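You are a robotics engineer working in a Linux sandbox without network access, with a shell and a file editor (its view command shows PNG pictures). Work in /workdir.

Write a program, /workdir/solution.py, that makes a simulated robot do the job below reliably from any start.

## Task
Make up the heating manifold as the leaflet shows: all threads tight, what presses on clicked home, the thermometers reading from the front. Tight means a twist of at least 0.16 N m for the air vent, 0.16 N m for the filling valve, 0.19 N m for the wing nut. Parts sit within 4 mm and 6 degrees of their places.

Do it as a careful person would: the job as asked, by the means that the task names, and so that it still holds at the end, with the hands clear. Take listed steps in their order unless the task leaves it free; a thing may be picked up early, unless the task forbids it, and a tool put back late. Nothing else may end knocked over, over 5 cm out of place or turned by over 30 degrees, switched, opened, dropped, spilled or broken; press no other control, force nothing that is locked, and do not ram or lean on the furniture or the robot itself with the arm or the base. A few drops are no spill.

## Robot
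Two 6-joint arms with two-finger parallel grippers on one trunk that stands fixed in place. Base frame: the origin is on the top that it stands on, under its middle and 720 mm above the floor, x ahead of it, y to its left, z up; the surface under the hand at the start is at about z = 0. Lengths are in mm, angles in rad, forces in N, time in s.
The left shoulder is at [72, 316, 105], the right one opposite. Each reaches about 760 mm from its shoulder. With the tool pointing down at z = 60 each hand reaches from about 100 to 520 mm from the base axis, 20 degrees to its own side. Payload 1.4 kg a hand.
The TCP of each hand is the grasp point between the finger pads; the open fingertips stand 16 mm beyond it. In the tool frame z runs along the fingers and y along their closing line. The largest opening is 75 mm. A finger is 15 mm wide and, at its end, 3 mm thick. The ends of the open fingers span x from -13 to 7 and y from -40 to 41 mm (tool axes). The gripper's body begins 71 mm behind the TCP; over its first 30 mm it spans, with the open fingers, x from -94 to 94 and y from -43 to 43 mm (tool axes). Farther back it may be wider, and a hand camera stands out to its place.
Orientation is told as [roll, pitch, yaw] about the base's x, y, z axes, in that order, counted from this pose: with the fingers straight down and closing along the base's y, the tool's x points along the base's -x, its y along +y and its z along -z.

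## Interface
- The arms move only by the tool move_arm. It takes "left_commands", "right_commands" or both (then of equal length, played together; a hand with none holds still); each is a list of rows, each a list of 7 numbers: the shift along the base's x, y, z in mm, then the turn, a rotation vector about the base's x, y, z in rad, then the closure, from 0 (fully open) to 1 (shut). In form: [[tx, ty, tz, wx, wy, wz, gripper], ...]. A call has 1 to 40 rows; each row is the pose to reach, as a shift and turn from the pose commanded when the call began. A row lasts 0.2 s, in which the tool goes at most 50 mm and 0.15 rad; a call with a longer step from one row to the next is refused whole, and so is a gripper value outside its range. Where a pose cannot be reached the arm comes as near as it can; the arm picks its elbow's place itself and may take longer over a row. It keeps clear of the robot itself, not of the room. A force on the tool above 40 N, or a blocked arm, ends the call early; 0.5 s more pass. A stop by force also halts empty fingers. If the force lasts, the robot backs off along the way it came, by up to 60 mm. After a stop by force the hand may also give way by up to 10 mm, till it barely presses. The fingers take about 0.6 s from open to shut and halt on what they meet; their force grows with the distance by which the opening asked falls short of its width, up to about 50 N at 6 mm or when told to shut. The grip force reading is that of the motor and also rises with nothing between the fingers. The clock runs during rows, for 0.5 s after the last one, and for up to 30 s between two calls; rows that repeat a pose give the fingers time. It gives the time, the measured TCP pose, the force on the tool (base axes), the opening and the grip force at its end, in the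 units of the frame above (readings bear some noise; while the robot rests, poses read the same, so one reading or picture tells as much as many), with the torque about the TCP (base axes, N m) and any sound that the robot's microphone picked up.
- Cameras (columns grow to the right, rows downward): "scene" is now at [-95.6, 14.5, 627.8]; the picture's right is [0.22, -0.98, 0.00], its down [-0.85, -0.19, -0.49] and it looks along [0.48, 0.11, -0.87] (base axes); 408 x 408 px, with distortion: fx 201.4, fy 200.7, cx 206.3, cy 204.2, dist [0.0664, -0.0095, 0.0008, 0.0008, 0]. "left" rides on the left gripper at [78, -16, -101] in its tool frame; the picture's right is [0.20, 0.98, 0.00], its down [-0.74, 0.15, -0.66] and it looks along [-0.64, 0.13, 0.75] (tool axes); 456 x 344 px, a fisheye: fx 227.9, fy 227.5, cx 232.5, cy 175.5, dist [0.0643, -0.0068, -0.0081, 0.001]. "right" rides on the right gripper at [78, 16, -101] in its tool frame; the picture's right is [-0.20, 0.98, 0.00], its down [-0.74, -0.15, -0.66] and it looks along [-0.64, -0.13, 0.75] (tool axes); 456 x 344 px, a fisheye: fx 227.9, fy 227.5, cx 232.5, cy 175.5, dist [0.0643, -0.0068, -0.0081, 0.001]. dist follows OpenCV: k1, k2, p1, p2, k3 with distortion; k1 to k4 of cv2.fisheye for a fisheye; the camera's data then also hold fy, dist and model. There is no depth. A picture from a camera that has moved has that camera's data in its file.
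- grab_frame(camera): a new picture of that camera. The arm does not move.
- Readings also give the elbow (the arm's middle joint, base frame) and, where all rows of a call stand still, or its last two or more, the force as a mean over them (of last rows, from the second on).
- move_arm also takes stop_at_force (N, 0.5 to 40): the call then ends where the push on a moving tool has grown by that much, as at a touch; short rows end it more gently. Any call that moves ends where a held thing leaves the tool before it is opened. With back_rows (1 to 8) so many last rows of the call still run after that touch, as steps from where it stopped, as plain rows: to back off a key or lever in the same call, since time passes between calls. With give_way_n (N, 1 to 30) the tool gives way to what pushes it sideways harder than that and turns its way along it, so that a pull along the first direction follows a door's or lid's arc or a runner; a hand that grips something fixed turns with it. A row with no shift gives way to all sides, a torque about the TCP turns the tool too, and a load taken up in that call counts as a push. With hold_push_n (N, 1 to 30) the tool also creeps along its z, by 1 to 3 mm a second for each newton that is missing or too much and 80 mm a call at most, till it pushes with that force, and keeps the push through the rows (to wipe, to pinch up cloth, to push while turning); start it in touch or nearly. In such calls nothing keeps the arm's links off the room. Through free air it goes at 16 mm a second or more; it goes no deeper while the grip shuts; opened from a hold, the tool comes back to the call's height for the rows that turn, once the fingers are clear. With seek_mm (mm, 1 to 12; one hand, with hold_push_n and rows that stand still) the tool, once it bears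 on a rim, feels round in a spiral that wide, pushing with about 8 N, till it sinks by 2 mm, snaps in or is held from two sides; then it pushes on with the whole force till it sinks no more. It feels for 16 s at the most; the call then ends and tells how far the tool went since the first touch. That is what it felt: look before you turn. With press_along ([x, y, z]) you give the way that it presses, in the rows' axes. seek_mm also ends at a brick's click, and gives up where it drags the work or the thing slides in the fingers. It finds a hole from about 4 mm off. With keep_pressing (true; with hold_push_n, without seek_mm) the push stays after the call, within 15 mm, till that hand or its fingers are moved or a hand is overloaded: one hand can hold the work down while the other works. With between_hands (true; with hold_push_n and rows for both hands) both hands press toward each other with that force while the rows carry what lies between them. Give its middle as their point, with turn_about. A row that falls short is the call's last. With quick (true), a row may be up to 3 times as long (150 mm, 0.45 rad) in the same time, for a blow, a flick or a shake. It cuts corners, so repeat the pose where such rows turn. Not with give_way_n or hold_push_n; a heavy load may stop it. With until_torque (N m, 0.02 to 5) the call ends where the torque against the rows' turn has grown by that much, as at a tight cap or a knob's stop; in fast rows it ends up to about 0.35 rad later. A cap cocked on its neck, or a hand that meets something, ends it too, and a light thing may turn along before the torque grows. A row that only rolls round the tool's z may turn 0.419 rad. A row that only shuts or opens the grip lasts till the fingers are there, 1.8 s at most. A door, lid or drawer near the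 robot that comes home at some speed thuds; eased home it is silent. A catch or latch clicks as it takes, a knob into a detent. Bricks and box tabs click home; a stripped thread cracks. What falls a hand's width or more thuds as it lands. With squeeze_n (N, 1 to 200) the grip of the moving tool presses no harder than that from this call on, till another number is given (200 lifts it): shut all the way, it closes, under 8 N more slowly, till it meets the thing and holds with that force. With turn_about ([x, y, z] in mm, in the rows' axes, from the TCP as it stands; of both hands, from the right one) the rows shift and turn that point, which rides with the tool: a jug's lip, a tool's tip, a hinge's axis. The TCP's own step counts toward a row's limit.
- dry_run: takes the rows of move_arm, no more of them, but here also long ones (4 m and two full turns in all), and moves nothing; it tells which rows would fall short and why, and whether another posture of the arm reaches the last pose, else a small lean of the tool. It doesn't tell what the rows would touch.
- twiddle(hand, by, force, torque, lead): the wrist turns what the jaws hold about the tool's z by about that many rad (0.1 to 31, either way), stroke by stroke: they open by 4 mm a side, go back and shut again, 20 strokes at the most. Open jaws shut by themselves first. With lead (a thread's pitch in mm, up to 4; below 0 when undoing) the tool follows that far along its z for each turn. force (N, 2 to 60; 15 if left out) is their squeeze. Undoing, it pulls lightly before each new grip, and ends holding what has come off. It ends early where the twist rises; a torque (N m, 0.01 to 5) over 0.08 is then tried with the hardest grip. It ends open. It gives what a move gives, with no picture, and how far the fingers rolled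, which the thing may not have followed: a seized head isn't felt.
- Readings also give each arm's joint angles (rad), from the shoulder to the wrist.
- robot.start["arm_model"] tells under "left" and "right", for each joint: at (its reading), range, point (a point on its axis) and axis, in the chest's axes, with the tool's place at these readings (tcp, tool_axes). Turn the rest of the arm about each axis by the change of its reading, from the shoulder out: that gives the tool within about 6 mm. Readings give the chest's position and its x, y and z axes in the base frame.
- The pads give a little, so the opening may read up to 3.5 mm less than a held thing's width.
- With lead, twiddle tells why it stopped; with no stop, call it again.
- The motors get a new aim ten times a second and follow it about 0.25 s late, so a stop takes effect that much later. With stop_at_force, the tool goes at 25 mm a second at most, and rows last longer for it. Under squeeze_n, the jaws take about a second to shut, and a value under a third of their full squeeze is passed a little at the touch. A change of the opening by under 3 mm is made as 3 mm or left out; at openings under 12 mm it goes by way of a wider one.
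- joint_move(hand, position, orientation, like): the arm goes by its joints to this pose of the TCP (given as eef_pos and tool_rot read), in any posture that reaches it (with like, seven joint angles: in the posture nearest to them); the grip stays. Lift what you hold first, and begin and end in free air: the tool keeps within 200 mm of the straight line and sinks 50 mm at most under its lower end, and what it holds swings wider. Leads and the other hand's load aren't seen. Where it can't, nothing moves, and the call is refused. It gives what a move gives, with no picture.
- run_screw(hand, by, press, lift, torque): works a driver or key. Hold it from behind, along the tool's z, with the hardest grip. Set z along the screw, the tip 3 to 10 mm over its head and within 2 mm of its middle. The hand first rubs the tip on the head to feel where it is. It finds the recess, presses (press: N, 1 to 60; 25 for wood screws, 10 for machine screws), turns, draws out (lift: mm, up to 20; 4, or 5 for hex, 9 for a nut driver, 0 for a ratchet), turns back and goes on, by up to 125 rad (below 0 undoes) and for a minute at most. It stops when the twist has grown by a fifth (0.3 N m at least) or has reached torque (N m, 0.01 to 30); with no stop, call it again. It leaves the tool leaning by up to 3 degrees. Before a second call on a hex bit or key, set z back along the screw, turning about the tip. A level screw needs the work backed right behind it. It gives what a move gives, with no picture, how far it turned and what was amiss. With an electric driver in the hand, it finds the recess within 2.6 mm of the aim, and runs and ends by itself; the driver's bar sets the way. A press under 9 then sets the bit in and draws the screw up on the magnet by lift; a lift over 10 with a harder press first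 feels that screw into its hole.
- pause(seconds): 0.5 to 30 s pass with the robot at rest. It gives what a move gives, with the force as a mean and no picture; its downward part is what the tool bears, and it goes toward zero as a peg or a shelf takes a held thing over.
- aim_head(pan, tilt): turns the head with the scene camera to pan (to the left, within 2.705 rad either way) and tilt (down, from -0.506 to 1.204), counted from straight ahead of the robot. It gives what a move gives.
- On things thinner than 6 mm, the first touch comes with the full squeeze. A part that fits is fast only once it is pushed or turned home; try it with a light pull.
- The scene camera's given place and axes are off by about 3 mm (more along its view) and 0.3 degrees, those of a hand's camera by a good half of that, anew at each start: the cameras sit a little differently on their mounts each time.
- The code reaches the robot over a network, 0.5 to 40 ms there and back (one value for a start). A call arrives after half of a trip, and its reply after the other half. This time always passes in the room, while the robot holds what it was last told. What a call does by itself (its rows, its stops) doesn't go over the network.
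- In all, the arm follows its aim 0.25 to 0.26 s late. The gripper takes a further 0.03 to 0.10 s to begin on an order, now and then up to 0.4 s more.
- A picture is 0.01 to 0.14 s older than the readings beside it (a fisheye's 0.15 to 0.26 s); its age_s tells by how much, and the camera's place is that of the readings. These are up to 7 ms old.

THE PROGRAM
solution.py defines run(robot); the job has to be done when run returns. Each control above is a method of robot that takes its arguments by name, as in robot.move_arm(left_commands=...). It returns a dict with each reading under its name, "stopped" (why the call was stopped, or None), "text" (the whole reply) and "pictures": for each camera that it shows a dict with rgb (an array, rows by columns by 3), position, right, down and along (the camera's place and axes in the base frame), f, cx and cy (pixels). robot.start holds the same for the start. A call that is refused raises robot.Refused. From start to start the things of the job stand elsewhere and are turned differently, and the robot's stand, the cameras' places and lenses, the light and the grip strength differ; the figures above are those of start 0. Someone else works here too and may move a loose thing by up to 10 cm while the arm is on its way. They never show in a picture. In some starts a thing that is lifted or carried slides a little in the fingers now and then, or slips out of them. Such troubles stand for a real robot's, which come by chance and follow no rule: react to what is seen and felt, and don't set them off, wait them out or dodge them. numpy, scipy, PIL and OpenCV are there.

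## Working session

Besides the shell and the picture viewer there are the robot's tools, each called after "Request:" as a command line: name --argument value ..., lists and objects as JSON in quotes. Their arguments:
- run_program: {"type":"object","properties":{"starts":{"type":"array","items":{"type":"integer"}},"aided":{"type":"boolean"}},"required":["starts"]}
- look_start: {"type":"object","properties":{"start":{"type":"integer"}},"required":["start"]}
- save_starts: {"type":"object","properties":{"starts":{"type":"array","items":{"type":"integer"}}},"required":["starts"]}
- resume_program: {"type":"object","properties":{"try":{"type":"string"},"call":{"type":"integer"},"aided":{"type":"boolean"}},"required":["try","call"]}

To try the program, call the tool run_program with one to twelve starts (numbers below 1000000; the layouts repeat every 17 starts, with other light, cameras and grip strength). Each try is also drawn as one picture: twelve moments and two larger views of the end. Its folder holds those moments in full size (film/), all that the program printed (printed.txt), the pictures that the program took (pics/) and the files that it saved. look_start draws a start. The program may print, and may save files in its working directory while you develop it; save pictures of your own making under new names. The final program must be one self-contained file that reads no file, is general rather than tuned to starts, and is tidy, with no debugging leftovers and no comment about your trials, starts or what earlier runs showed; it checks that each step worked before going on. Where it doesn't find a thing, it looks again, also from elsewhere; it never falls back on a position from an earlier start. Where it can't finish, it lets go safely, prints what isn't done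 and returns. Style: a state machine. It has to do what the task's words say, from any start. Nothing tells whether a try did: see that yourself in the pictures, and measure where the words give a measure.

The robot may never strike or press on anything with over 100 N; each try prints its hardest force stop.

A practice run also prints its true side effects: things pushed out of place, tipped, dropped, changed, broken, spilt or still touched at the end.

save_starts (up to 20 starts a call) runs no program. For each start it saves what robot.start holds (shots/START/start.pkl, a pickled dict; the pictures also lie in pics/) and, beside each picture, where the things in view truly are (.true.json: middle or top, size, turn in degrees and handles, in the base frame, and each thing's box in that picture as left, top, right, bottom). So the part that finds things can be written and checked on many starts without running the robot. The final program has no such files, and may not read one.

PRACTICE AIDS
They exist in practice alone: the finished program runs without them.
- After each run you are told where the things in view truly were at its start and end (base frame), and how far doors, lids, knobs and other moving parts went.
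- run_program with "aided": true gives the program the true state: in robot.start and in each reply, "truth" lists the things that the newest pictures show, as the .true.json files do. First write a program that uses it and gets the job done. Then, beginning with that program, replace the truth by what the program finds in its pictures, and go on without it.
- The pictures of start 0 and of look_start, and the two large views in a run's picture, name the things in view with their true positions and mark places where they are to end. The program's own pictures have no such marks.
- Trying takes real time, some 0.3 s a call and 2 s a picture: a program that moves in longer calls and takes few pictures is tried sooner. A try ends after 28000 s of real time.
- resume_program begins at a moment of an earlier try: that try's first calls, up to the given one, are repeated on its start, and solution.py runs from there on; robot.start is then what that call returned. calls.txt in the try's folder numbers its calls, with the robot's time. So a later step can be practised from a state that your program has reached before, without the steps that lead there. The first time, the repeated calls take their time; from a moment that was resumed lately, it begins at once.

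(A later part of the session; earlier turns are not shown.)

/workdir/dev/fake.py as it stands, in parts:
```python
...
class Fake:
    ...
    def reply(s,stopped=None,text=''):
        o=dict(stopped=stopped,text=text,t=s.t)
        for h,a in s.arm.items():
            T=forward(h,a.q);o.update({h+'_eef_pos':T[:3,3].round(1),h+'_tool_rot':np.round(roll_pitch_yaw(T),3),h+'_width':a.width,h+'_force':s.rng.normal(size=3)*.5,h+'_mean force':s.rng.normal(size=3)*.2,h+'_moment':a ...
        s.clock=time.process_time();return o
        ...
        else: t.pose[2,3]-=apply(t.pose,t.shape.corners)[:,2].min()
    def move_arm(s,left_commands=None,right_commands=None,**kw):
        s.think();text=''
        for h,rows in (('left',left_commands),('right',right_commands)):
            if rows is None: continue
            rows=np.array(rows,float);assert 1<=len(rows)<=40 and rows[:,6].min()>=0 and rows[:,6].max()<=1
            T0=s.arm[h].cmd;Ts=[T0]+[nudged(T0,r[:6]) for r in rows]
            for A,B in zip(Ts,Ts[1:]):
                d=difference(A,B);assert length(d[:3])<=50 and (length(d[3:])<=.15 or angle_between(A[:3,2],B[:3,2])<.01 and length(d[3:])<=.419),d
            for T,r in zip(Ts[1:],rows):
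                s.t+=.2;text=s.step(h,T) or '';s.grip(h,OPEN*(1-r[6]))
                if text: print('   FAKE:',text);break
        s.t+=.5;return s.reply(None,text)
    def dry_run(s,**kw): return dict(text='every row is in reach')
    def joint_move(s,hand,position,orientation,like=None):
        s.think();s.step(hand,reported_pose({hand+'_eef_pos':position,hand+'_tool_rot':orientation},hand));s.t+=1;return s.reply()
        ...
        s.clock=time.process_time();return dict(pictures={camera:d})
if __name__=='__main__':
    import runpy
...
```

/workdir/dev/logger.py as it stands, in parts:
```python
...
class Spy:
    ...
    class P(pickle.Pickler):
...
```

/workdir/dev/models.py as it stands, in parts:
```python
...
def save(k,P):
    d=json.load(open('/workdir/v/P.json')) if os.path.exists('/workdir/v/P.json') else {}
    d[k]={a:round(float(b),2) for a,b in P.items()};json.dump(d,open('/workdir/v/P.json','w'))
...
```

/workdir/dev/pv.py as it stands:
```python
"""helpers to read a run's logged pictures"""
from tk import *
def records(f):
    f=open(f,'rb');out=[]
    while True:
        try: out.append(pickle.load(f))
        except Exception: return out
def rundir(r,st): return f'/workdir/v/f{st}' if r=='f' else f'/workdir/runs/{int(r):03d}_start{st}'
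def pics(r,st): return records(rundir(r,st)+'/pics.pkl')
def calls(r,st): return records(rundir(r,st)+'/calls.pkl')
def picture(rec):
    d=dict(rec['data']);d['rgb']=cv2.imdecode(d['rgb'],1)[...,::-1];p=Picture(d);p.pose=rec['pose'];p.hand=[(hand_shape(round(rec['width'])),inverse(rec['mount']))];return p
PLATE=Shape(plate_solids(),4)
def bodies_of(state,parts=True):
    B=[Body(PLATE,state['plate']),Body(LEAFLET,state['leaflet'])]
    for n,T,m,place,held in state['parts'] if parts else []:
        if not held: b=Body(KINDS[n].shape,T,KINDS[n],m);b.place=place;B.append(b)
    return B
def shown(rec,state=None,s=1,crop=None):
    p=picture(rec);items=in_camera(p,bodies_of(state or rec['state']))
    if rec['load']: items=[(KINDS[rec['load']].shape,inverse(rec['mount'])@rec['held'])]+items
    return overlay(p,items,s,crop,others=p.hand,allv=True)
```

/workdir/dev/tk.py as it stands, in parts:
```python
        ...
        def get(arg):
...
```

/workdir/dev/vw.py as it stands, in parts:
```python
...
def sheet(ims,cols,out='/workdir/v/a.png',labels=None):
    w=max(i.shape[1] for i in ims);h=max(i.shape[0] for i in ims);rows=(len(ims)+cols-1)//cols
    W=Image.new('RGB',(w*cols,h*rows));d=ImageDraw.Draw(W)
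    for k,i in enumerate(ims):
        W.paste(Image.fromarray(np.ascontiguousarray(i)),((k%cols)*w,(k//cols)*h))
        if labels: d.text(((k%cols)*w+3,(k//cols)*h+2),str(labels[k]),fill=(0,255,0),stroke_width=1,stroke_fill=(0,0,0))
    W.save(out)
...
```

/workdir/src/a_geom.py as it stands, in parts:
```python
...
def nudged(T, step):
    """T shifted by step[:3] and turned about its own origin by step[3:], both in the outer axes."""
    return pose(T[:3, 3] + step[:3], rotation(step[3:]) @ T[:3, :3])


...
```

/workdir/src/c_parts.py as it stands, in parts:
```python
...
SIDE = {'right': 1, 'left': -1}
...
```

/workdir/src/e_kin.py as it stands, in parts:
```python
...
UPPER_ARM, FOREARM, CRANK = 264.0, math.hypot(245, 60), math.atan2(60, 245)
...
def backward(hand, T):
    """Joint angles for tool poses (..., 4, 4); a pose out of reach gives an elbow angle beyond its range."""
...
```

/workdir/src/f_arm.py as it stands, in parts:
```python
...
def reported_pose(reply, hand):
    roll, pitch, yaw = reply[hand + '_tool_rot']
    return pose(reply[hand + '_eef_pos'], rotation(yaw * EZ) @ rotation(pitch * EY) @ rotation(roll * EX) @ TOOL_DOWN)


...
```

```bash
cd /workdir && cut -c1-210 runs/012_start0/log.txt | head -120
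```

```text
 220 116 missing []
 220 116 checkpoint 116
 220 116 PLAN control unit [578 381 16.5] left cost 1.04 final True tilt 0.262
 227 119    remeasure control unit merit 0.909 sup 0.979 n 270 moved [4.1 0.4 3.7|0.002 -0.011 0.016]
 231 121    remeasure control unit merit 0.766 sup 0.883 n 234 moved [-4.1 -1.3 -1.2|-0.003 0.001 0.001]
 234 123   grip control unit miss [-0.4 -1.3 0.0|0.020 -0.018 0.007] above -8.32 off [-2.4 -1.6 -7.9|-0.017 -0.038 -0.002] width 43.6 of 44 50.3
 237 124   lifted: force [3.81 0.44 -0.54] aim-q [-0.001 -0.037 -0.011 -0.012 0.001 0]
 237 125    hold control unit sup 0.248 n 43.9 moved [1.5 0.7 0.9|0.016 0.025 0.015] sd [0.3 0.2 0.6|0.007 0.006 0.008] w 43
 243 128    hold control unit sup 0.078 n 13.5 moved [-0.6 0.2 0.4|0.009 -0.006 0.007] sd [0.4 0.6 0.7|0.018 0.008 0.008] w 43
 243 128    manifold sup 0.864 n 313 off [1.5 -0.2 -0.6|-0.014 -0.007 0.008]
 243 128    SEEN part-seat [-2.4 -2.9 36.8|-0.030 -0.045 0.009]
 246 130    hold control unit sup 0.126 n 23 moved [0.4 0.7 0.5|0.014 -0.012 0.010] sd [0.4 0.6 0.7|0.018 0.008 0.010] w 43
 246 130    manifold sup 0.875 n 314 off [4.5 0.3 -0.8|-0.013 -0.008 0.006]
 246 130    SEEN part-seat [-1.6 -4.3 34.3|-0.029 -0.037 0.007]
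 256 136   steered [-0.1 0.3 -0.0|-0.017 0.007 0.001]
 262 138   lowered [7.8 -2.8 36.4|-0.016 -0.070 0.001] force [-3.76 1.74 11.2]
 262 139    hold control unit sup 0.131 n 23.9 moved [-0.0 0.7 0.4|0.014 -0.024 0.013] sd [0.3 0.6 0.7|0.016 0.007 0.010] w 43
 262 139    manifold sup 0.877 n 334 off [6.2 -2.4 -2.3|-0.004 -0.005 0.002]
 262 139    SEEN part-seat [4.7 -0.1 38.2|-0.026 -0.072 0.005]
 263 140    press 4 [6.1 -0.4 40.2|-0.026 -0.075 0.004] F [-2.46 1.32 1.94] M [0 -0.03 -0.04] w 43
 265 141    press 8 [5.0 -0.8 39.6|-0.026 -0.074 0.005] F [1.78 -1.36 10.1] M [0 0.04 0] w 43
 266 142    press 12 [4.3 -0.1 38.5|-0.026 -0.072 0.004] F [1.53 -1.13 13.4] M [0 0.02 0] w 43
 267 143    press 16 [2.4 0.4 36.7|-0.024 -0.068 0.005] F [-0.46 -0.47 15.6] M [-0.02 -0.03 -0.02] w 43
 269 144    press 20 [1.6 0.8 34.6|-0.021 -0.059 0.007] F [0.26 -0.48 18.8] M [0.03 0.02 0.05] w 43
 270 145    press 24 [0.5 0.4 33.4|-0.020 -0.054 0.005] F [0.64 -0.47 23] M [0.01 0.02 -0.05] w 43
 271 146    press 28 [0.3 0.4 31.2|-0.017 -0.049 0.003] F [-1.97 0.75 24.8] M [-0.04 -0.04 -0.02] w 43
 273 147    press 32 [-0.6 0.7 26.8|-0.013 -0.042 0.000] F [-0.83 0.34 27] M [-0.06 -0.02 -0.02] w 43
 273 148    hold control unit sup 0.13 n 23.9 moved [0.2 0.7 0.5|0.014 -0.021 0.012] sd [0.3 0.6 0.7|0.016 0.008 0.010] w 43
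 273 148    manifold sup 0.87 n 331 off [-1.0 -0.7 -9.4|0.010 0.025 -0.003]
 273 148    SEEN part-seat [5.7 -0.8 37.4|-0.028 -0.070 0.005]
 275 149    eased [3.7 -0.1 38.8|-0.025 -0.072 0.001] F [1.67 -1.42 6.43] M [0.03 0.07 0.03] w 43
 275 150    hold control unit sup 0.132 n 23.9 moved [0.3 0.7 0.5|0.014 -0.017 0.013] sd [0.3 0.6 0.6|0.015 0.007 0.010] w 43
 275 150    manifold sup 0.878 n 334 off [4.1 -2.2 -1.3|-0.004 -0.003 -0.002]
 275 150    SEEN part-seat [4.7 -0.1 38.2|-0.027 -0.073 0.005]
 277 151    pulled [14.1 -4.2 53.0|-0.050 -0.123 0.005] F [0.69 -0.56 -1.08] M [0.04 0.02 -0.01] w 43
 278 152    back [9.6 -1.1 40.1|-0.030 -0.087 0.006] F [-2.24 1.45 -1.24] M [0 -0.03 -0.04] w 43
 282 155    manifold sup 0.656 n 357 off [5.6 -1.3 0.1|-0.005 -0.006 0.001]
 282 155    seated control unit sup 0.215 n 54.5 in plate [114.8 -0.7 9.6|-0.051 -0.010 -0.005]
 282 155 checkpoint 155
 282 155 PLAN red bar [205 429 25.9] left cost 5.41 final False tilt 0.524
 290 159    remeasure red bar merit 0.078 sup 0.721 n 233 moved [2.3 -0.2 1.6|0.006 -0.008 0.000]
 290 159 TROUBLE the red bar is not where it was
 290 159 PLAN red bar [205 429 25.9] left cost 4.12 final False tilt 0.131
 292 162    remeasure red bar merit 0.386 sup 0.803 n 300 moved [1.7 -1.1 0.6|-0.000 0.005 -0.004]
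 295 164    remeasure red bar merit 0.33 sup 0.799 n 262 moved [0.3 0.5 0.6|0.004 -0.010 0.000]
 300 167   grip red bar miss [-0.9 -0.2 -0.0|0.012 -0.016 0.001] above -0.079 off [0.2 1.0 -0.1|0.017 -0.006 -0.003] width 35.9 of 36 49.9
 303 168   lifted: force [0.2 0.41 -6.79] aim-q [-0.001 -0.031 -0.033 0.018 -0.005 -0]
 303 169    hold red bar sup 0.739 n 192 moved [0.5 -0.2 0.7|0.010 0.003 -0.004] sd [0.172 0.1 0.18 0.002 0.003 0.003] w 35.9
 305 172    hold red bar sup 0.809 n 212 moved [0.1 -0.4 -0.3|0.011 0.002 -0.001] sd [0.156 0.088 0.164 0.002 0.003 0.003] w 35.9
 312 175   set down red bar miss [0.9 1.8 -0.0|0.022 -0.012 0.003] above 4.64 force [-2.55 -1.17 4.44]
 316 178    remeasure red bar merit 0.482 sup 0.879 n 265 moved [-2.6 -0.6 -0.1|0.004 0.006 -0.007]
 316 178 PLAN red bar [178 448 25.7] left cost 0.032 final True tilt 0.124
 324 182    remeasure red bar merit 0.361 sup 0.757 n 238 moved [0.5 0.4 0.9|-0.003 0.001 0.005]
 327 184    remeasure red bar merit 0.273 sup 0.732 n 238 moved [-0.6 -0.4 0.4|-0.004 0.003 0.001]
 334 188   grip red bar miss [1.0 0.7 -0.1|0.021 -0.032 0.001] above -0.451 off [-0.4 0.5 -0.4|-0.032 -0.017 0.003] width 36.1 of 36 49.4
 337 189   lifted: force [-0.17 0.23 -6.69] aim-q [-0.001 -0.028 -0.037 0.024 0.011 -0.004]
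 337 190    hold red bar sup 0.792 n 198 moved [-0.4 -0.3 -0.0|0.004 0.002 -0.001] sd [0.145 0.091 0.175 0.002 0.003 0.003] w 35.9
 342 193    hold red bar sup 0.875 n 215 moved [-0.1 0.1 -0.2|-0.005 -0.005 0.002] sd [0.2 0.1 0.2|0.002 0.003 0.003] w 35.9
 342 193    manifold sup 0.579 n 214 off [1.4 0.2 -0.3|-0.002 -0.001 0.005]
 342 193    SEEN part-seat [-2.1 -2.7 41.6|-0.012 -0.007 -0.018]
 345 195    hold red bar sup 0.866 n 212 moved [-0.043 0.002 -0.016 -0 0 0] sd [0.2 0.1 0.2|0.002 0.003 0.003] w 35.9
 345 195    manifold sup 0.608 n 219 off [0.7 -1.4 -0.3|-0.004 -0.004 0.001]
 345 195    SEEN part-seat [-0.9 -2.5 22.1|-0.002 0.005 -0.010]
 347 196   steered [0.0 0.5 -0.0|-0.014 -0.007 0.000]
 351 198   lowered [-0.5 -0.1 4.5|0.025 0.028 -0.003] force [-1.48 1.28 -3.56]
 351 199    hold red bar sup 0.87 n 204 moved [0.005 0.058 -0.076 -0.001 -0.001 -0] sd [0.2 0.1 0.2|0.002 0.003 0.003] w 35.9
 351 199    manifold sup 0.618 n 220 off [-0.0 -1.4 -0.6|-0.004 -0.002 -0.001]
 351 199    SEEN part-seat [-0.8 -0.3 4.9|0.023 0.027 -0.002]
 352 200    press 4 [-0.1 -0.4 5.0|0.021 0.027 -0.002] F [-0.47 1.31 -3.38] M [-0.25 -0.06 0] w 35.9
 354 201    press 8 [-0.6 -1.1 4.2|0.019 0.029 -0.003] F [0.29 0.69 -2.34] M [-0.28 0.01 0.06] w 35.9
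 354 202    hold red bar sup 0.883 n 218 moved [0.094 -0.071 0.007 0.002 0 -0] sd [0.147 0.099 0.166 0.002 0.003 0.003] w 35.9
 354 202    manifold sup 0.598 n 220 off [-0.6 -2.5 -1.1|-0.006 -0.000 -0.003]
 354 202    SEEN part-seat [-0.9 -0.4 4.6|0.023 0.031 -0.002]
 356 203    eased [-0.6 -0.5 3.8|0.023 0.032 -0.001] F [-0.69 0.65 -5.95] M [0 -0.03 -0.02] w 35.9
 356 204    hold red bar sup 0.884 n 219 moved [-0.036 0.015 0.057 0 -0.001 -0.001] sd [0.148 0.102 0.167 0.002 0.003 0.003] w 35.9
 356 204    manifold sup 0.612 n 227 off [-0.7 -1.5 -0.8|-0.003 -0.000 -0.002]
 356 204    SEEN part-seat [-1.0 -0.5 4.3|0.020 0.032 -0.001]
 358 205    pulled [1.6 -0.4 7.4|0.018 0.024 -0.001] F [-1.29 0.38 -7.02] M [-0.02 -0.05 -0.08] w 35.9
 359 206    back [1.3 -1.4 6.8|0.015 0.025 -0.001] F [0.06 0.07 -5.11] M [0 0.01 -0.01] w 35.9
 364 209    manifold sup 0.479 n 273 off [1.0 -1.7 1.1|-0.003 -0.012 -0.001]
 364 209 Traceback (most recent call last):
  File "solution.py", line 1946, in run
    T = b.measure_seated(part, arm.look(), base)
  File "solution.py", line 1814, in measure_seated
    seen = self.sight_manifold(picture, base) @ inverse(base.pose)
           ~~~~~~~~~~~~~~~~~~~^^^^^^^^^^^^^^^
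  File "solution.py", line 1778, in sight_manifold
    raise Trouble('the manifold cannot be made out')
<run_path>.Trouble: the manifold cannot be made out

 364 209 checkpoint 209
 364 209 PLAN blue bar [114 5.17 25.9] left cost 1.33 final True tilt 0.393
 368 212    remeasure blue bar merit 0.264 sup 0.815 n 266 moved [-0.9 1.3 2.0|-0.005 -0.009 -0.005]
 368 212 TROUBLE the blue bar is not where it was
 368 212 PLAN blue bar [114 5.17 25.9] left cost 0.034 final True tilt 0.131
 370 215    remeasure blue bar merit 0.369 sup 0.823 n 282 moved [-0.3 0.2 2.1|-0.004 -0.020 -0.006]
 374 217    remeasure blue bar merit 0.27 sup 0.769 n 251 moved [-0.4 0.6 0.2|-0.001 0.003 -0.000]
 380 221   grip blue bar miss [-0.3 -1.2 -0.0|-0.012 -0.010 -0.001] above -0.274 off [-1.6 -0.1 -0.1|-0.012 -0.014 0.004] width 35.8 of 36 50.2
 383 222   lifted: force [-0.23 0.2 -7] aim-q [-0.001 -0.045 -0.04 0.028 -0.001 -0.001]
 383 223    hold blue bar sup 0.843 n 206 moved [1.1 -0.1 -0.2|0.003 -0.002 -0.000] sd [0.153 0.107 0.18 0.002 0.003 0.003] w 35.8
 386 226    hold blue bar sup 0.869 n 210 moved [0.111 -0.081 0.022 0 0.001 0] sd [0.2 0.1 0.2|0.002 0.003 0.003] w 35.8
 386 226    manifold sup 0.335 n 148 off [-1.0 -3.2 0.4|-0.002 -0.001 -0.006]
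 386 226 Traceback (most recent call last):
  File "solution.py", line 1941, in run
    target, seat = b.offer(arm, m, base)
                   ~~~~~~~^^^^^^^^^^^^^^
  File "solution.py", line 1800, in offer
    seat = self.sight_seat(arm, base, target)
  File "solution.py", line 1792, in sight_seat
    seat = self.sight_manifold(picture, base) @ inverse(base.pose) @ target
           ~~~~~~~~~~~~~~~~~~~^^^^^^^^^^^^^^^
  File "solution.py", line 1778, in sight_manifold
    raise Trouble('the manifold cannot be made out')
<run_path>.Trouble: the manifold cannot be made out
```

```bash
cd /workdir && cut -c1-210 runs/012_start2/log.txt; cut -c1-210 runs/012_start6/log.txt | grep -v "remeasure\|hold\|manifold sup"; head -12 runs/012_start5/log.txt | cut -c1-200; sed -n 112,116p runs/012_start0/calls.txt
```

```text
 222 110 missing []
 222 110 checkpoint 110
 222 110 PLAN control unit [524 274 16.5] left cost 3.92 final True tilt 0.654
 230 113    remeasure air vent merit 0.595 sup 0.862 n 77.6 moved [1.7 -0.5 0.3|-0.006 0.007 -0.021]
 230 113    remeasure control unit merit 0.854 sup 0.981 n 229 moved [0.5 -0.2 2.6|-0.011 0.000 -0.001]
 233 115    remeasure control unit merit 0.809 sup 0.963 n 175 moved [-0.3 0.6 -1.0|-0.003 -0.001 -0.002]
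 238 118   grip control unit miss [0.6 0.6 -0.0|-0.011 -0.013 0.005] above 1.12 off [0.6 0.5 1.0|0.005 -0.013 -0.008] width 43.4 of 44 59.2
 241 119   lifted: force [-0.04 -0.05 -2.23] aim-q [0 -0.039 -0.025 0.016 0.003 -0.002]
 241 120    hold control unit sup 0.91 n 124 moved [-0.2 -0.1 -0.9|-0.002 -0.002 -0.006] sd [0.2 0.1 0.2|0.002 0.003 0.005] w 43.4
 244 123    hold control unit sup 0.817 n 77.3 moved [0.125 0.043 -0.015 -0 0.001 0.004] sd [0.2 0.1 0.3|0.003 0.004 0.005] w 43.4
 244 123    manifold sup 0.449 n 164 off [5.5 -7.9 -6.0|-0.016 0.013 0.022]
 244 123 Traceback (most recent call last):
  File "solution.py", line 1941, in run
    target, seat = b.offer(arm, m, base)
                   ~~~~~~~^^^^^^^^^^^^^^
  File "solution.py", line 1800, in offer
    seat = self.sight_seat(arm, base, target)
  File "solution.py", line 1792, in sight_seat
    seat = self.sight_manifold(picture, base) @ inverse(base.pose) @ target
           ~~~~~~~~~~~~~~~~~~~^^^^^^^^^^^^^^^
  File "solution.py", line 1778, in sight_manifold
    raise Trouble('the manifold cannot be made out')
<run_path>.Trouble: the manifold cannot be made out

 216 109 missing ['air vent']
 216 109 checkpoint 109
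 216 109 PLAN control unit [526 178 16.5] left cost 3.93 final True tilt 0.654
 234 117   grip control unit miss [0.3 -0.5 -0.0|-0.002 -0.007 0.010] above -0.172 off [-1.0 -0.1 0.6|-0.009 -0.007 -0.004] width 43.6 of 44 55
 236 118   lifted: force [0.04 -0.15 -2.36] aim-q [-0.003 -0.035 -0.035 0.023 -0.002 -0.003]
 239 122    SEEN part-seat [-9.2 -3.3 32.3|-0.003 0.002 -0.008]
 242 124    SEEN part-seat [-0.0 0.8 3.4|0.005 0.015 0.004]
 243 125   steered [-0.016 -0.005 0.001 -0.001 -0.011 -0.003]
 246 127   lowered [-0.7 -0.5 2.3|0.003 0.017 0.001] force [0.29 -0.02 3.37]
 246 128    SEEN part-seat [0.1 0.6 3.2|0.003 0.011 0.004]
 248 129    press 4 [0.1 0.3 2.9|0.001 0.013 0.002] F [-1.76 1.25 4.23] M [-0.03 -0.19 0.01] w 43.6
 249 130    press 8 [-0.4 0.4 1.3|0.007 0.016 0.002] F [-1.96 0.83 5.25] M [-0.11 -0.22 0] w 43.6
 250 131    press 12 [-1.2 0.7 -0.3|0.009 0.016 0.003] F [0.89 -0.7 11.9] M [-0.11 -0.2 0.02] w 43.6
 252 132    press 16 [-2.8 1.8 -2.2|0.015 0.023 0.002] F [-1.6 0.72 14.1] M [-0.08 -0.24 -0.07] w 43.6
 253 133    press 20 [-3.9 2.8 -5.3|0.020 0.030 0.003] F [1.02 -0.68 19.1] M [-0.06 -0.06 -0.02] w 43.6
 254 134     ! move_arm heard: snap
 254 134    press 24 [-4.6 3.6 -7.4|0.023 0.033 0.003] F [-2.83 0.47 21.1] M [-0.24 -0.6 0.13] w 43.6
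 256 135    press 28 [-5.8 4.1 -11.9|0.028 0.040 0.002] F [-4.52 1.55 23.6] M [-0.5 -0.75 0.23] w 43.6
 257 136    press 32 [-6.5 4.3 -15.2|0.031 0.044 0.000] F [1.72 -2.79 27.7] M [-0.1 -0.24 0.09] w 43.6
 257 137 Traceback (most recent call last):
  File "solution.py", line 1942, in run
    if part.kind.joint == 'press': seat = x_press(b, arm, base, target, seat)
                                          ~~~~~~~^^^^^^^^^^^^^^^^^^^^^^^^^^^^
  File "solution.py", line 1900, in x_press
    b.sight_seat(arm, base, target)
    ~~~~~~~~~~~~^^^^^^^^^^^^^^^^^^^
  File "solution.py", line 1792, in sight_seat
    seat = self.sight_manifold(picture, base) @ inverse(base.pose) @ target
           ~~~~~~~~~~~~~~~~~~~^^^^^^^^^^^^^^^
  File "solution.py", line 1778, in sight_manifold
    raise Trouble('the manifold cannot be made out')
<run_path>.Trouble: the manifold cannot be made out

 212 115 missing []
 212 115 checkpoint 115
 212 115 Traceback (most recent call last):
  File "solution.py", line 1940, in run
    part, m = fetch(b, name, base.pose @ shift(*at)); arm = m.arm
              ~~~~~^^^^^^^^^^^^^^^^^^^^^^^^^^^^^^^^^
  File "solution.py", line 1889, in fetch
    c, k, m = min(plans); part = parts[k]; parts = [part]
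              ~~~^^^^^^^
ValueError: min() iterable argument is empty

 212 115 checkpoint 115
112 212.6 s move_arm
113 212.6 s grab_frame
114 217.4 s dry_run
115 220.1 s move_arm
116 220.2 s grab_frame
```

```bash
cd /workdir && cat > dev/sh.py <<'EOF'
"""python3 dev/sh.py RUN ST n1 n2 ... : logged hand pictures with the model drawn in (suffix r = raw)"""
from pv import *
r,st=sys.argv[1],int(sys.argv[2]);P={p['n']:p for p in pics(r,st)};ims=[];lab=[]
S=float(os.environ.get('S',1))
for a in sys.argv[3:]:
    p=P[int(a.rstrip('r'))]
    im=up(picture(p).rgb.astype(np.uint8),S)[::-1,::-1] if a.endswith('r') else shown(p,s=S)
    ims.append(im);lab.append(a)
sheet(ims,int(os.environ.get('C',3)),labels=lab)
EOF
cd dev && python3 sh.py 12 0 121 125 128 130 139 155 159 193 226
```

```text
(no output)
```

View /workdir/v/a.png

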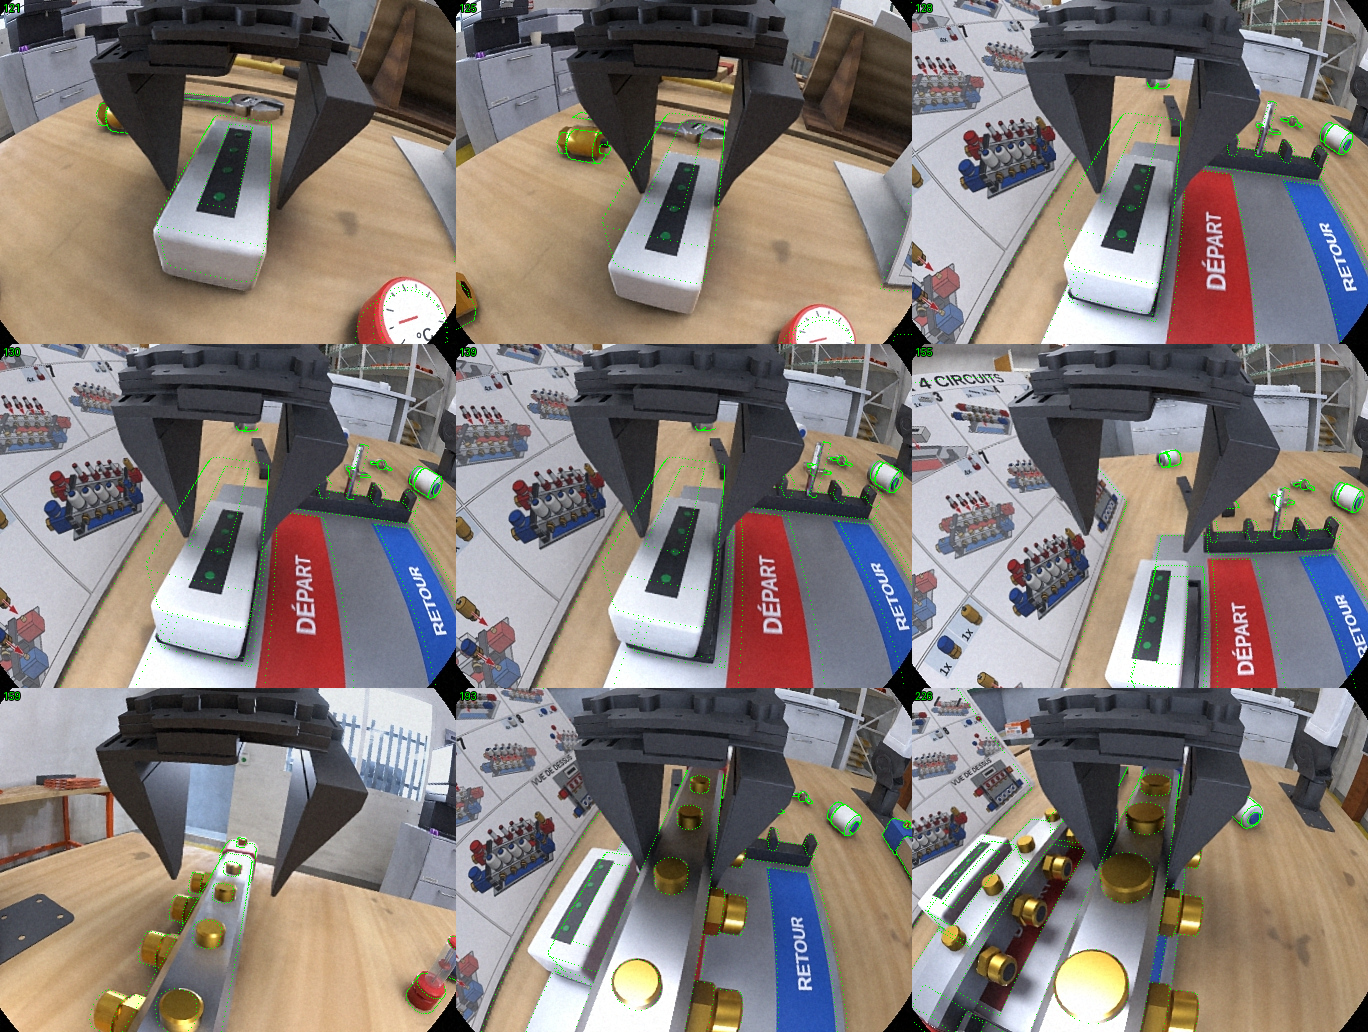

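```bash
cd /workdir/dev && cat > cl.py <<'EOF'
"""python3 dev/cl.py RUN ST from to : calls with joint readings"""
from pv import *
r,st,a,b=sys.argv[1],*map(int,sys.argv[2:5])
for n,k,kw,o in calls(r,st):
    if a<=n<=b and 't' in o:
        h='left' if 'left_commands' in kw or kw.get('hand')=='left' else 'right'
        rows=kw.get(h+'_commands');q=backward(h,reported_pose(o,h))
        print(n,k[:4],h[0],'t%.1f'%o['t'],len(rows) if rows else '',np.round(rows[-1],2)[:3] if rows else '','pos',o[h+'_eef_pos'],'q',q,'F',np.round(o.get(h+'_mean force',o[h+'_force']),1),'w',o[h+'_width'])
EOF
python3 cl.py 12 0 118 139; S=2 C=2 python3 sh.py 12 0 119 121 125r 139r
```

```text
118 move l t227.3 17 [ 47.36  12.52 -98.04] pos [580.5, 379.6, 80.4] q [-0.15   1.059  0.399  1.339  1.574 -0.005] F [-2.6 -0.1 -0.6] w 66.0
120 move l t230.8 14 [ 10.58  -1.26 -24.42] pos [581.1, 379.2, 29.1] q [-0.149  1.067  0.588  1.196  1.577  0.003] F [3.8 0.7 0.5] w 66.0
122 move l t232.6 6 [-10.91  -6.46 -16.23] pos [579.7, 376.6, 25.7] q [-0.151  1.068  0.598  1.195  1.558  0.003] F [2.5 0.2 0.4] w 66.0
123 move l t234.4 4 [ 3.54  4.6  -3.07] pos [581.8, 377.6, 29.4] q [-0.152  1.069  0.582  1.198  1.557  0.002] F [-0.4 -0.2 -0.6] w 43.6
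124 move l t237.4 12 [ 5.62  2.95 58.09] pos [580.4, 378.8, 63.0] q [-0.155  1.046  0.495  1.277  1.557  0.   ] F [ 3.8  0.4 -0.5] w 43.0
127 move l t243.1 25 [ -68.65 -335.15  -35.81] pos [513.5, 43.8, 64.8] q [ 0.519  0.995  0.58   1.338  1.36  -1.055] F [ 0.5 -0.3  1.5] w 43.0
129 move l t246.4 13 [ -3.4    3.61 -12.06] pos [518.3, 45.1, 62.1] q [ 0.512  1.057  0.471  1.394  1.358 -1.061] F [-3.4  2.5  3.5] w 43.0
131 move l t248.3 6 [17.1  -2.33 30.6 ] pos [520.0, 46.6, 65.4] q [ 0.511  1.052  0.467  1.397  1.365 -1.073] F [-3.2  1.3 -1.3] w 43.0
132 move l t249.9 5 [1.66 0.23 2.67] pos [520.0, 47.0, 65.9] q [ 0.511  1.05   0.47   1.395  1.369 -1.071] F [-0.5 -0.4 -0.4] w 43.0
133 move l t251.4 5 [ 0.93 -0.31  0.71] pos [520.3, 47.5, 65.8] q [ 0.51   1.049  0.471  1.395  1.369 -1.071] F [-2.4  1.1 -1.3] w 43.0
134 move l t252.9 5 [-0.92 -4.07 -0.11] pos [519.8, 46.5, 66.1] q [ 0.511  1.05   0.469  1.395  1.366 -1.071] F [-0.4 -0.2 -0.6] w 43.0
135 move l t254.5 5 [3.15 3.17 0.76] pos [528.0, 45.0, 68.2] q [ 0.513  1.051  0.464  1.367  1.386 -1.07 ] F [-2.   0.3 -0.7] w 43.0
136 move l t256.2 6 [-18.67   0.62  -2.48] pos [522.5, 45.8, 71.2] q [ 0.514  1.058  0.435  1.407  1.379 -1.071] F [-0.4  0.6 -1.2] w 43.0
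137 move l t259.2 12 [  2.85   1.99 -51.93] pos [525.8, 45.7, 65.2] q [ 0.512  1.082  0.412  1.407  1.38  -1.074] F [-3.3  1.5 10.8] w 43.0
138 move l t261.9 11 [ 3.73 -0.34 -0.03] pos [525.7, 46.0, 65.1] q [ 0.512  1.076  0.424  1.401  1.38  -1.072] F [-3.8  1.7 11.2] w 43.0
```

View /workdir/v/a.png

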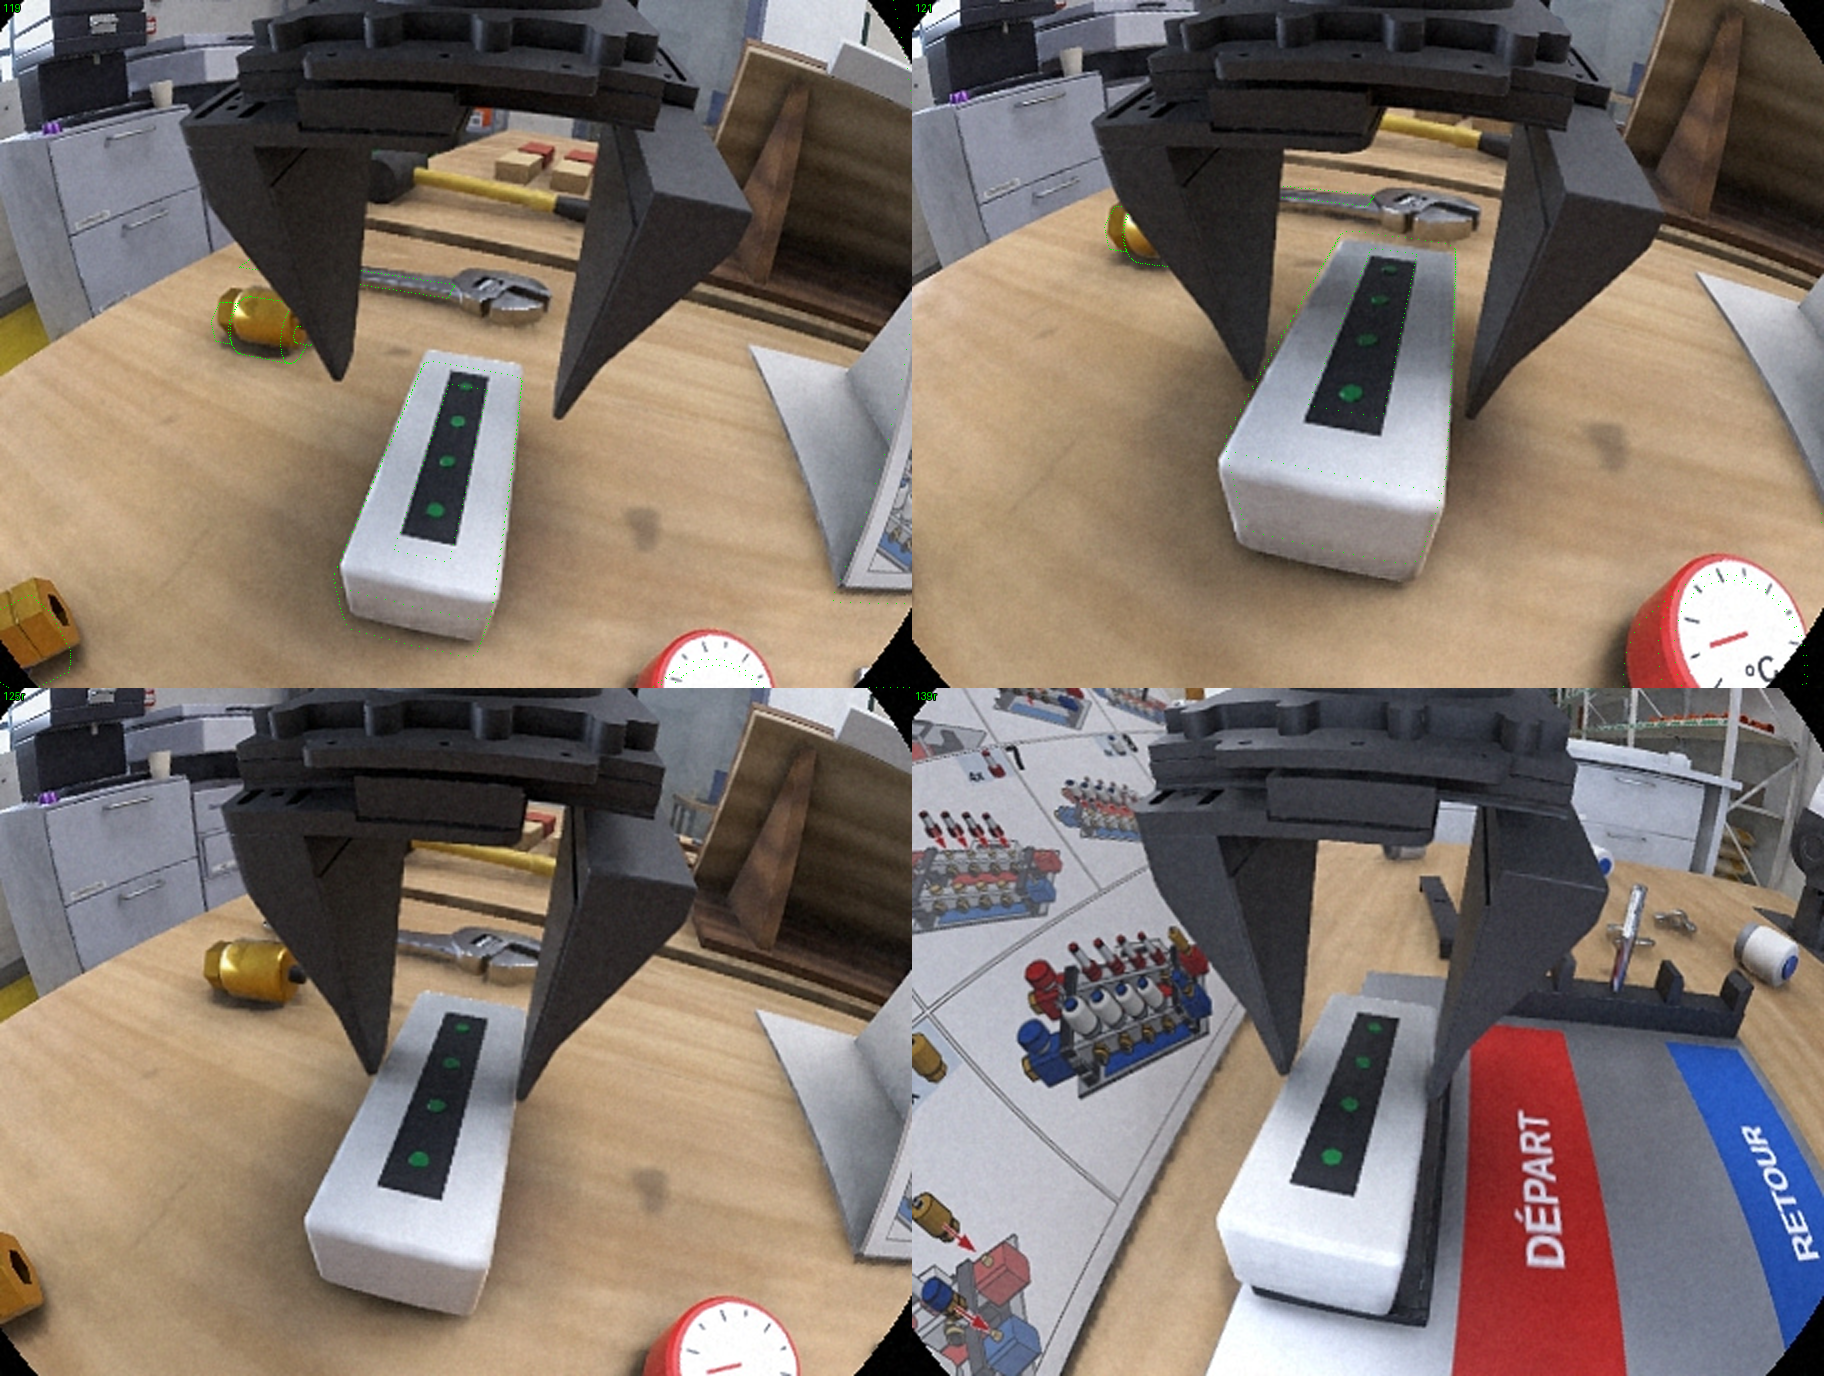

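```bash
cd /workdir/dev && cat > lag.py <<'EOF'
from pv import *
def moves(r,st):
    cmd={};out=[];last={}
    for n,k,kw,o in calls(r,st):
        if 't' not in o: continue
        if k=='joint_move':
            h=kw['hand'];cmd[h]=reported_pose({h+'_eef_pos':kw['position'],h+'_tool_rot':kw['orientation']},h)
        for h in SIDE:
            q=backward(h,reported_pose(o,h))
            if k=='move_arm' and h+'_commands' in kw and h in cmd:
                rows=np.array(kw[h+'_commands']);A=backward(h,np.array([cmd[h]]+[nudged(cmd[h],x[:6]) for x in rows]));cmd[h]=nudged(cmd[h],rows[-1,:6])
                if o['stopped'] or 'short' in o['text']: del cmd[h]
                else: out.append(dict(n=n,h=h,A=A,q0=last[h],q=q,w=o[h+'_width'],gf=o[h+'_grasp_force'],F=np.array(o.get(h+'_mean force',o[h+'_force'])),st=st,M=o[h+'_moment']))
            last[h]=q
    return out
if __name__=='__main__':
    D=[m for r,st in [(10,0),(10,4),(10,11),(11,3),(11,10),(12,0),(12,2),(12,5),(12,6)] for m in moves(r,st)]
    print(len(D))
    for m in D:
        if m['st']==0 and m['n']==120: print(m['q0']);print(m['A']);print(m['q'])
    from PIL import Image,ImageDraw
    W=Image.new('RGB',(1500,900),'white');d=ImageDraw.Draw(W);cols={0:'red',4:'blue',11:'green',3:'orange',10:'purple',2:'black',5:'cyan',6:'brown'}
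    for j in range(6):
        X=[];ox,oy=(j%3)*500,(j//3)*450
        d.line([ox,oy+225,ox+500,oy+225],'grey');d.text((ox+5,oy+5),'q%d'%(j+1),fill='black')
        for y in (-.04,-.02,.02,.04): d.line([ox,oy+225-y*4000,ox+500,oy+225-y*4000],'lightgrey')
        for m in D:
            A=m['A'];dq=np.diff(A[:,j]);rest=(np.abs(np.diff(A,axis=0)).max(1)[::-1]<1e-6).cumprod().sum()
            if m['gf']>5 or rest<2: continue
            k=len(dq)-rest;tail=dq[max(0,k-2):k]
            if len(tail)<1 or abs(tail.sum())<.02 or abs(m['q'][j]-m['q0'][j])<.03: continue
            q=m['q'];fore,pitch=np.sin(q[1]+q[2]-CRANK),np.sin(q[1:4].sum());g=[0,np.sin(q[1])+.6*fore+.2*pitch,fore+.33*pitch,pitch,0,0][j]
            if j in(0,4,5): g=min(abs(tail[-1])*8,1.5)
            lag=A[-1,j]-q[j];X.append((np.sign(tail.sum()),g,lag,abs(tail[-1]),m['st']*2+(m['h']=='left')))
            x,y=ox+100+g*230,oy+225-lag*4000;(d.ellipse if m['h']=='left' else d.rectangle)([x-2,y-2,x+2,y+2],fill=cols[m['st']])
        X=np.array(X)
        for s in(-1,1):
            x=X[X[:,0]==s];B=np.c_[np.ones(len(x)),x[:,1],x[:,3]];c=np.linalg.lstsq(B,x[:,2],rcond=None)[0];res=x[:,2]-B@c
            r2=res.copy()
            for i in np.unique(x[:,4]): r2[x[:,4]==i]-=res[x[:,4]==i].mean()
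            print('q%d'%(j+1),s,len(x),'const,g,speed',np.round(c*1000,1),'sd %.1f within arm %.1f'%(res.std()*1000,r2.std()*1000))
    W.save('/workdir/v/a.png')
EOF
python3 lag.py
```

```text
1136
[-0.15   1.059  0.399  1.339  1.574 -0.005]
[[-0.145  1.072  0.411  1.343  1.594 -0.02 ]
 [-0.149  1.073  0.387  1.338  1.589  0.007]
 [-0.143  1.088  0.361  1.338  1.6    0.026]
 [-0.146  1.071  0.386  1.323  1.582  0.011]
 [-0.146  1.071  0.414  1.304  1.582  0.011]
 [-0.146  1.072  0.441  1.285  1.582  0.011]
 [-0.146  1.086  0.438  1.288  1.582  0.011]
 [-0.146  1.091  0.458  1.272  1.582  0.011]
 [-0.146  1.097  0.479  1.256  1.582  0.01 ]
 [-0.146  1.082  0.477  1.258  1.582  0.01 ]
 [-0.146  1.066  0.476  1.26   1.582  0.01 ]
 [-0.146  1.027  0.602  1.169  1.582  0.01 ]
 [-0.146  1.027  0.602  1.169  1.582  0.01 ]
 [-0.146  1.027  0.602  1.169  1.582  0.01 ]
 [-0.146  1.027  0.602  1.169  1.582  0.01 ]]
[-0.149  1.067  0.588  1.196  1.577  0.003]
q1 -1 126 const,g,speed [-7.2  6.3  0.8] sd 4.1 within arm 4.0
q1 1 136 const,g,speed [ 6.8 -6.6 -0.8] sd 4.3 within arm 4.0
q2 -1 117 const,g,speed [ -8.1 -21.3  18.5] sd 5.5 within arm 5.1
q2 1 140 const,g,speed [  8.3  12.9 -30.1] sd 5.9 within arm 5.6
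q3 -1 132 const,g,speed [ 20.8 -36.7   2.2] sd 13.5 within arm 13.2
q3 1 144 const,g,speed [-0.9 15.1  6.2] sd 8.0 within arm 7.8
q4 -1 131 const,g,speed [-21.2  -4.6 -21.3] sd 6.8 within arm 6.2
q4 1 120 const,g,speed [20.3  2.7 -1.4] sd 6.4 within arm 6.1
q5 -1 134 const,g,speed [-18.3  -0.4  -0. ] sd 3.5 within arm 2.5
q5 1 125 const,g,speed [16.1  3.3  0.4] sd 3.5 within arm 2.8
q6 -1 130 const,g,speed [-14.2 -53.2 415.1] sd 4.1 within arm 3.4
q6 1 143 const,g,speed [11.7  3.3  0.4] sd 4.6 within arm 4.0
```

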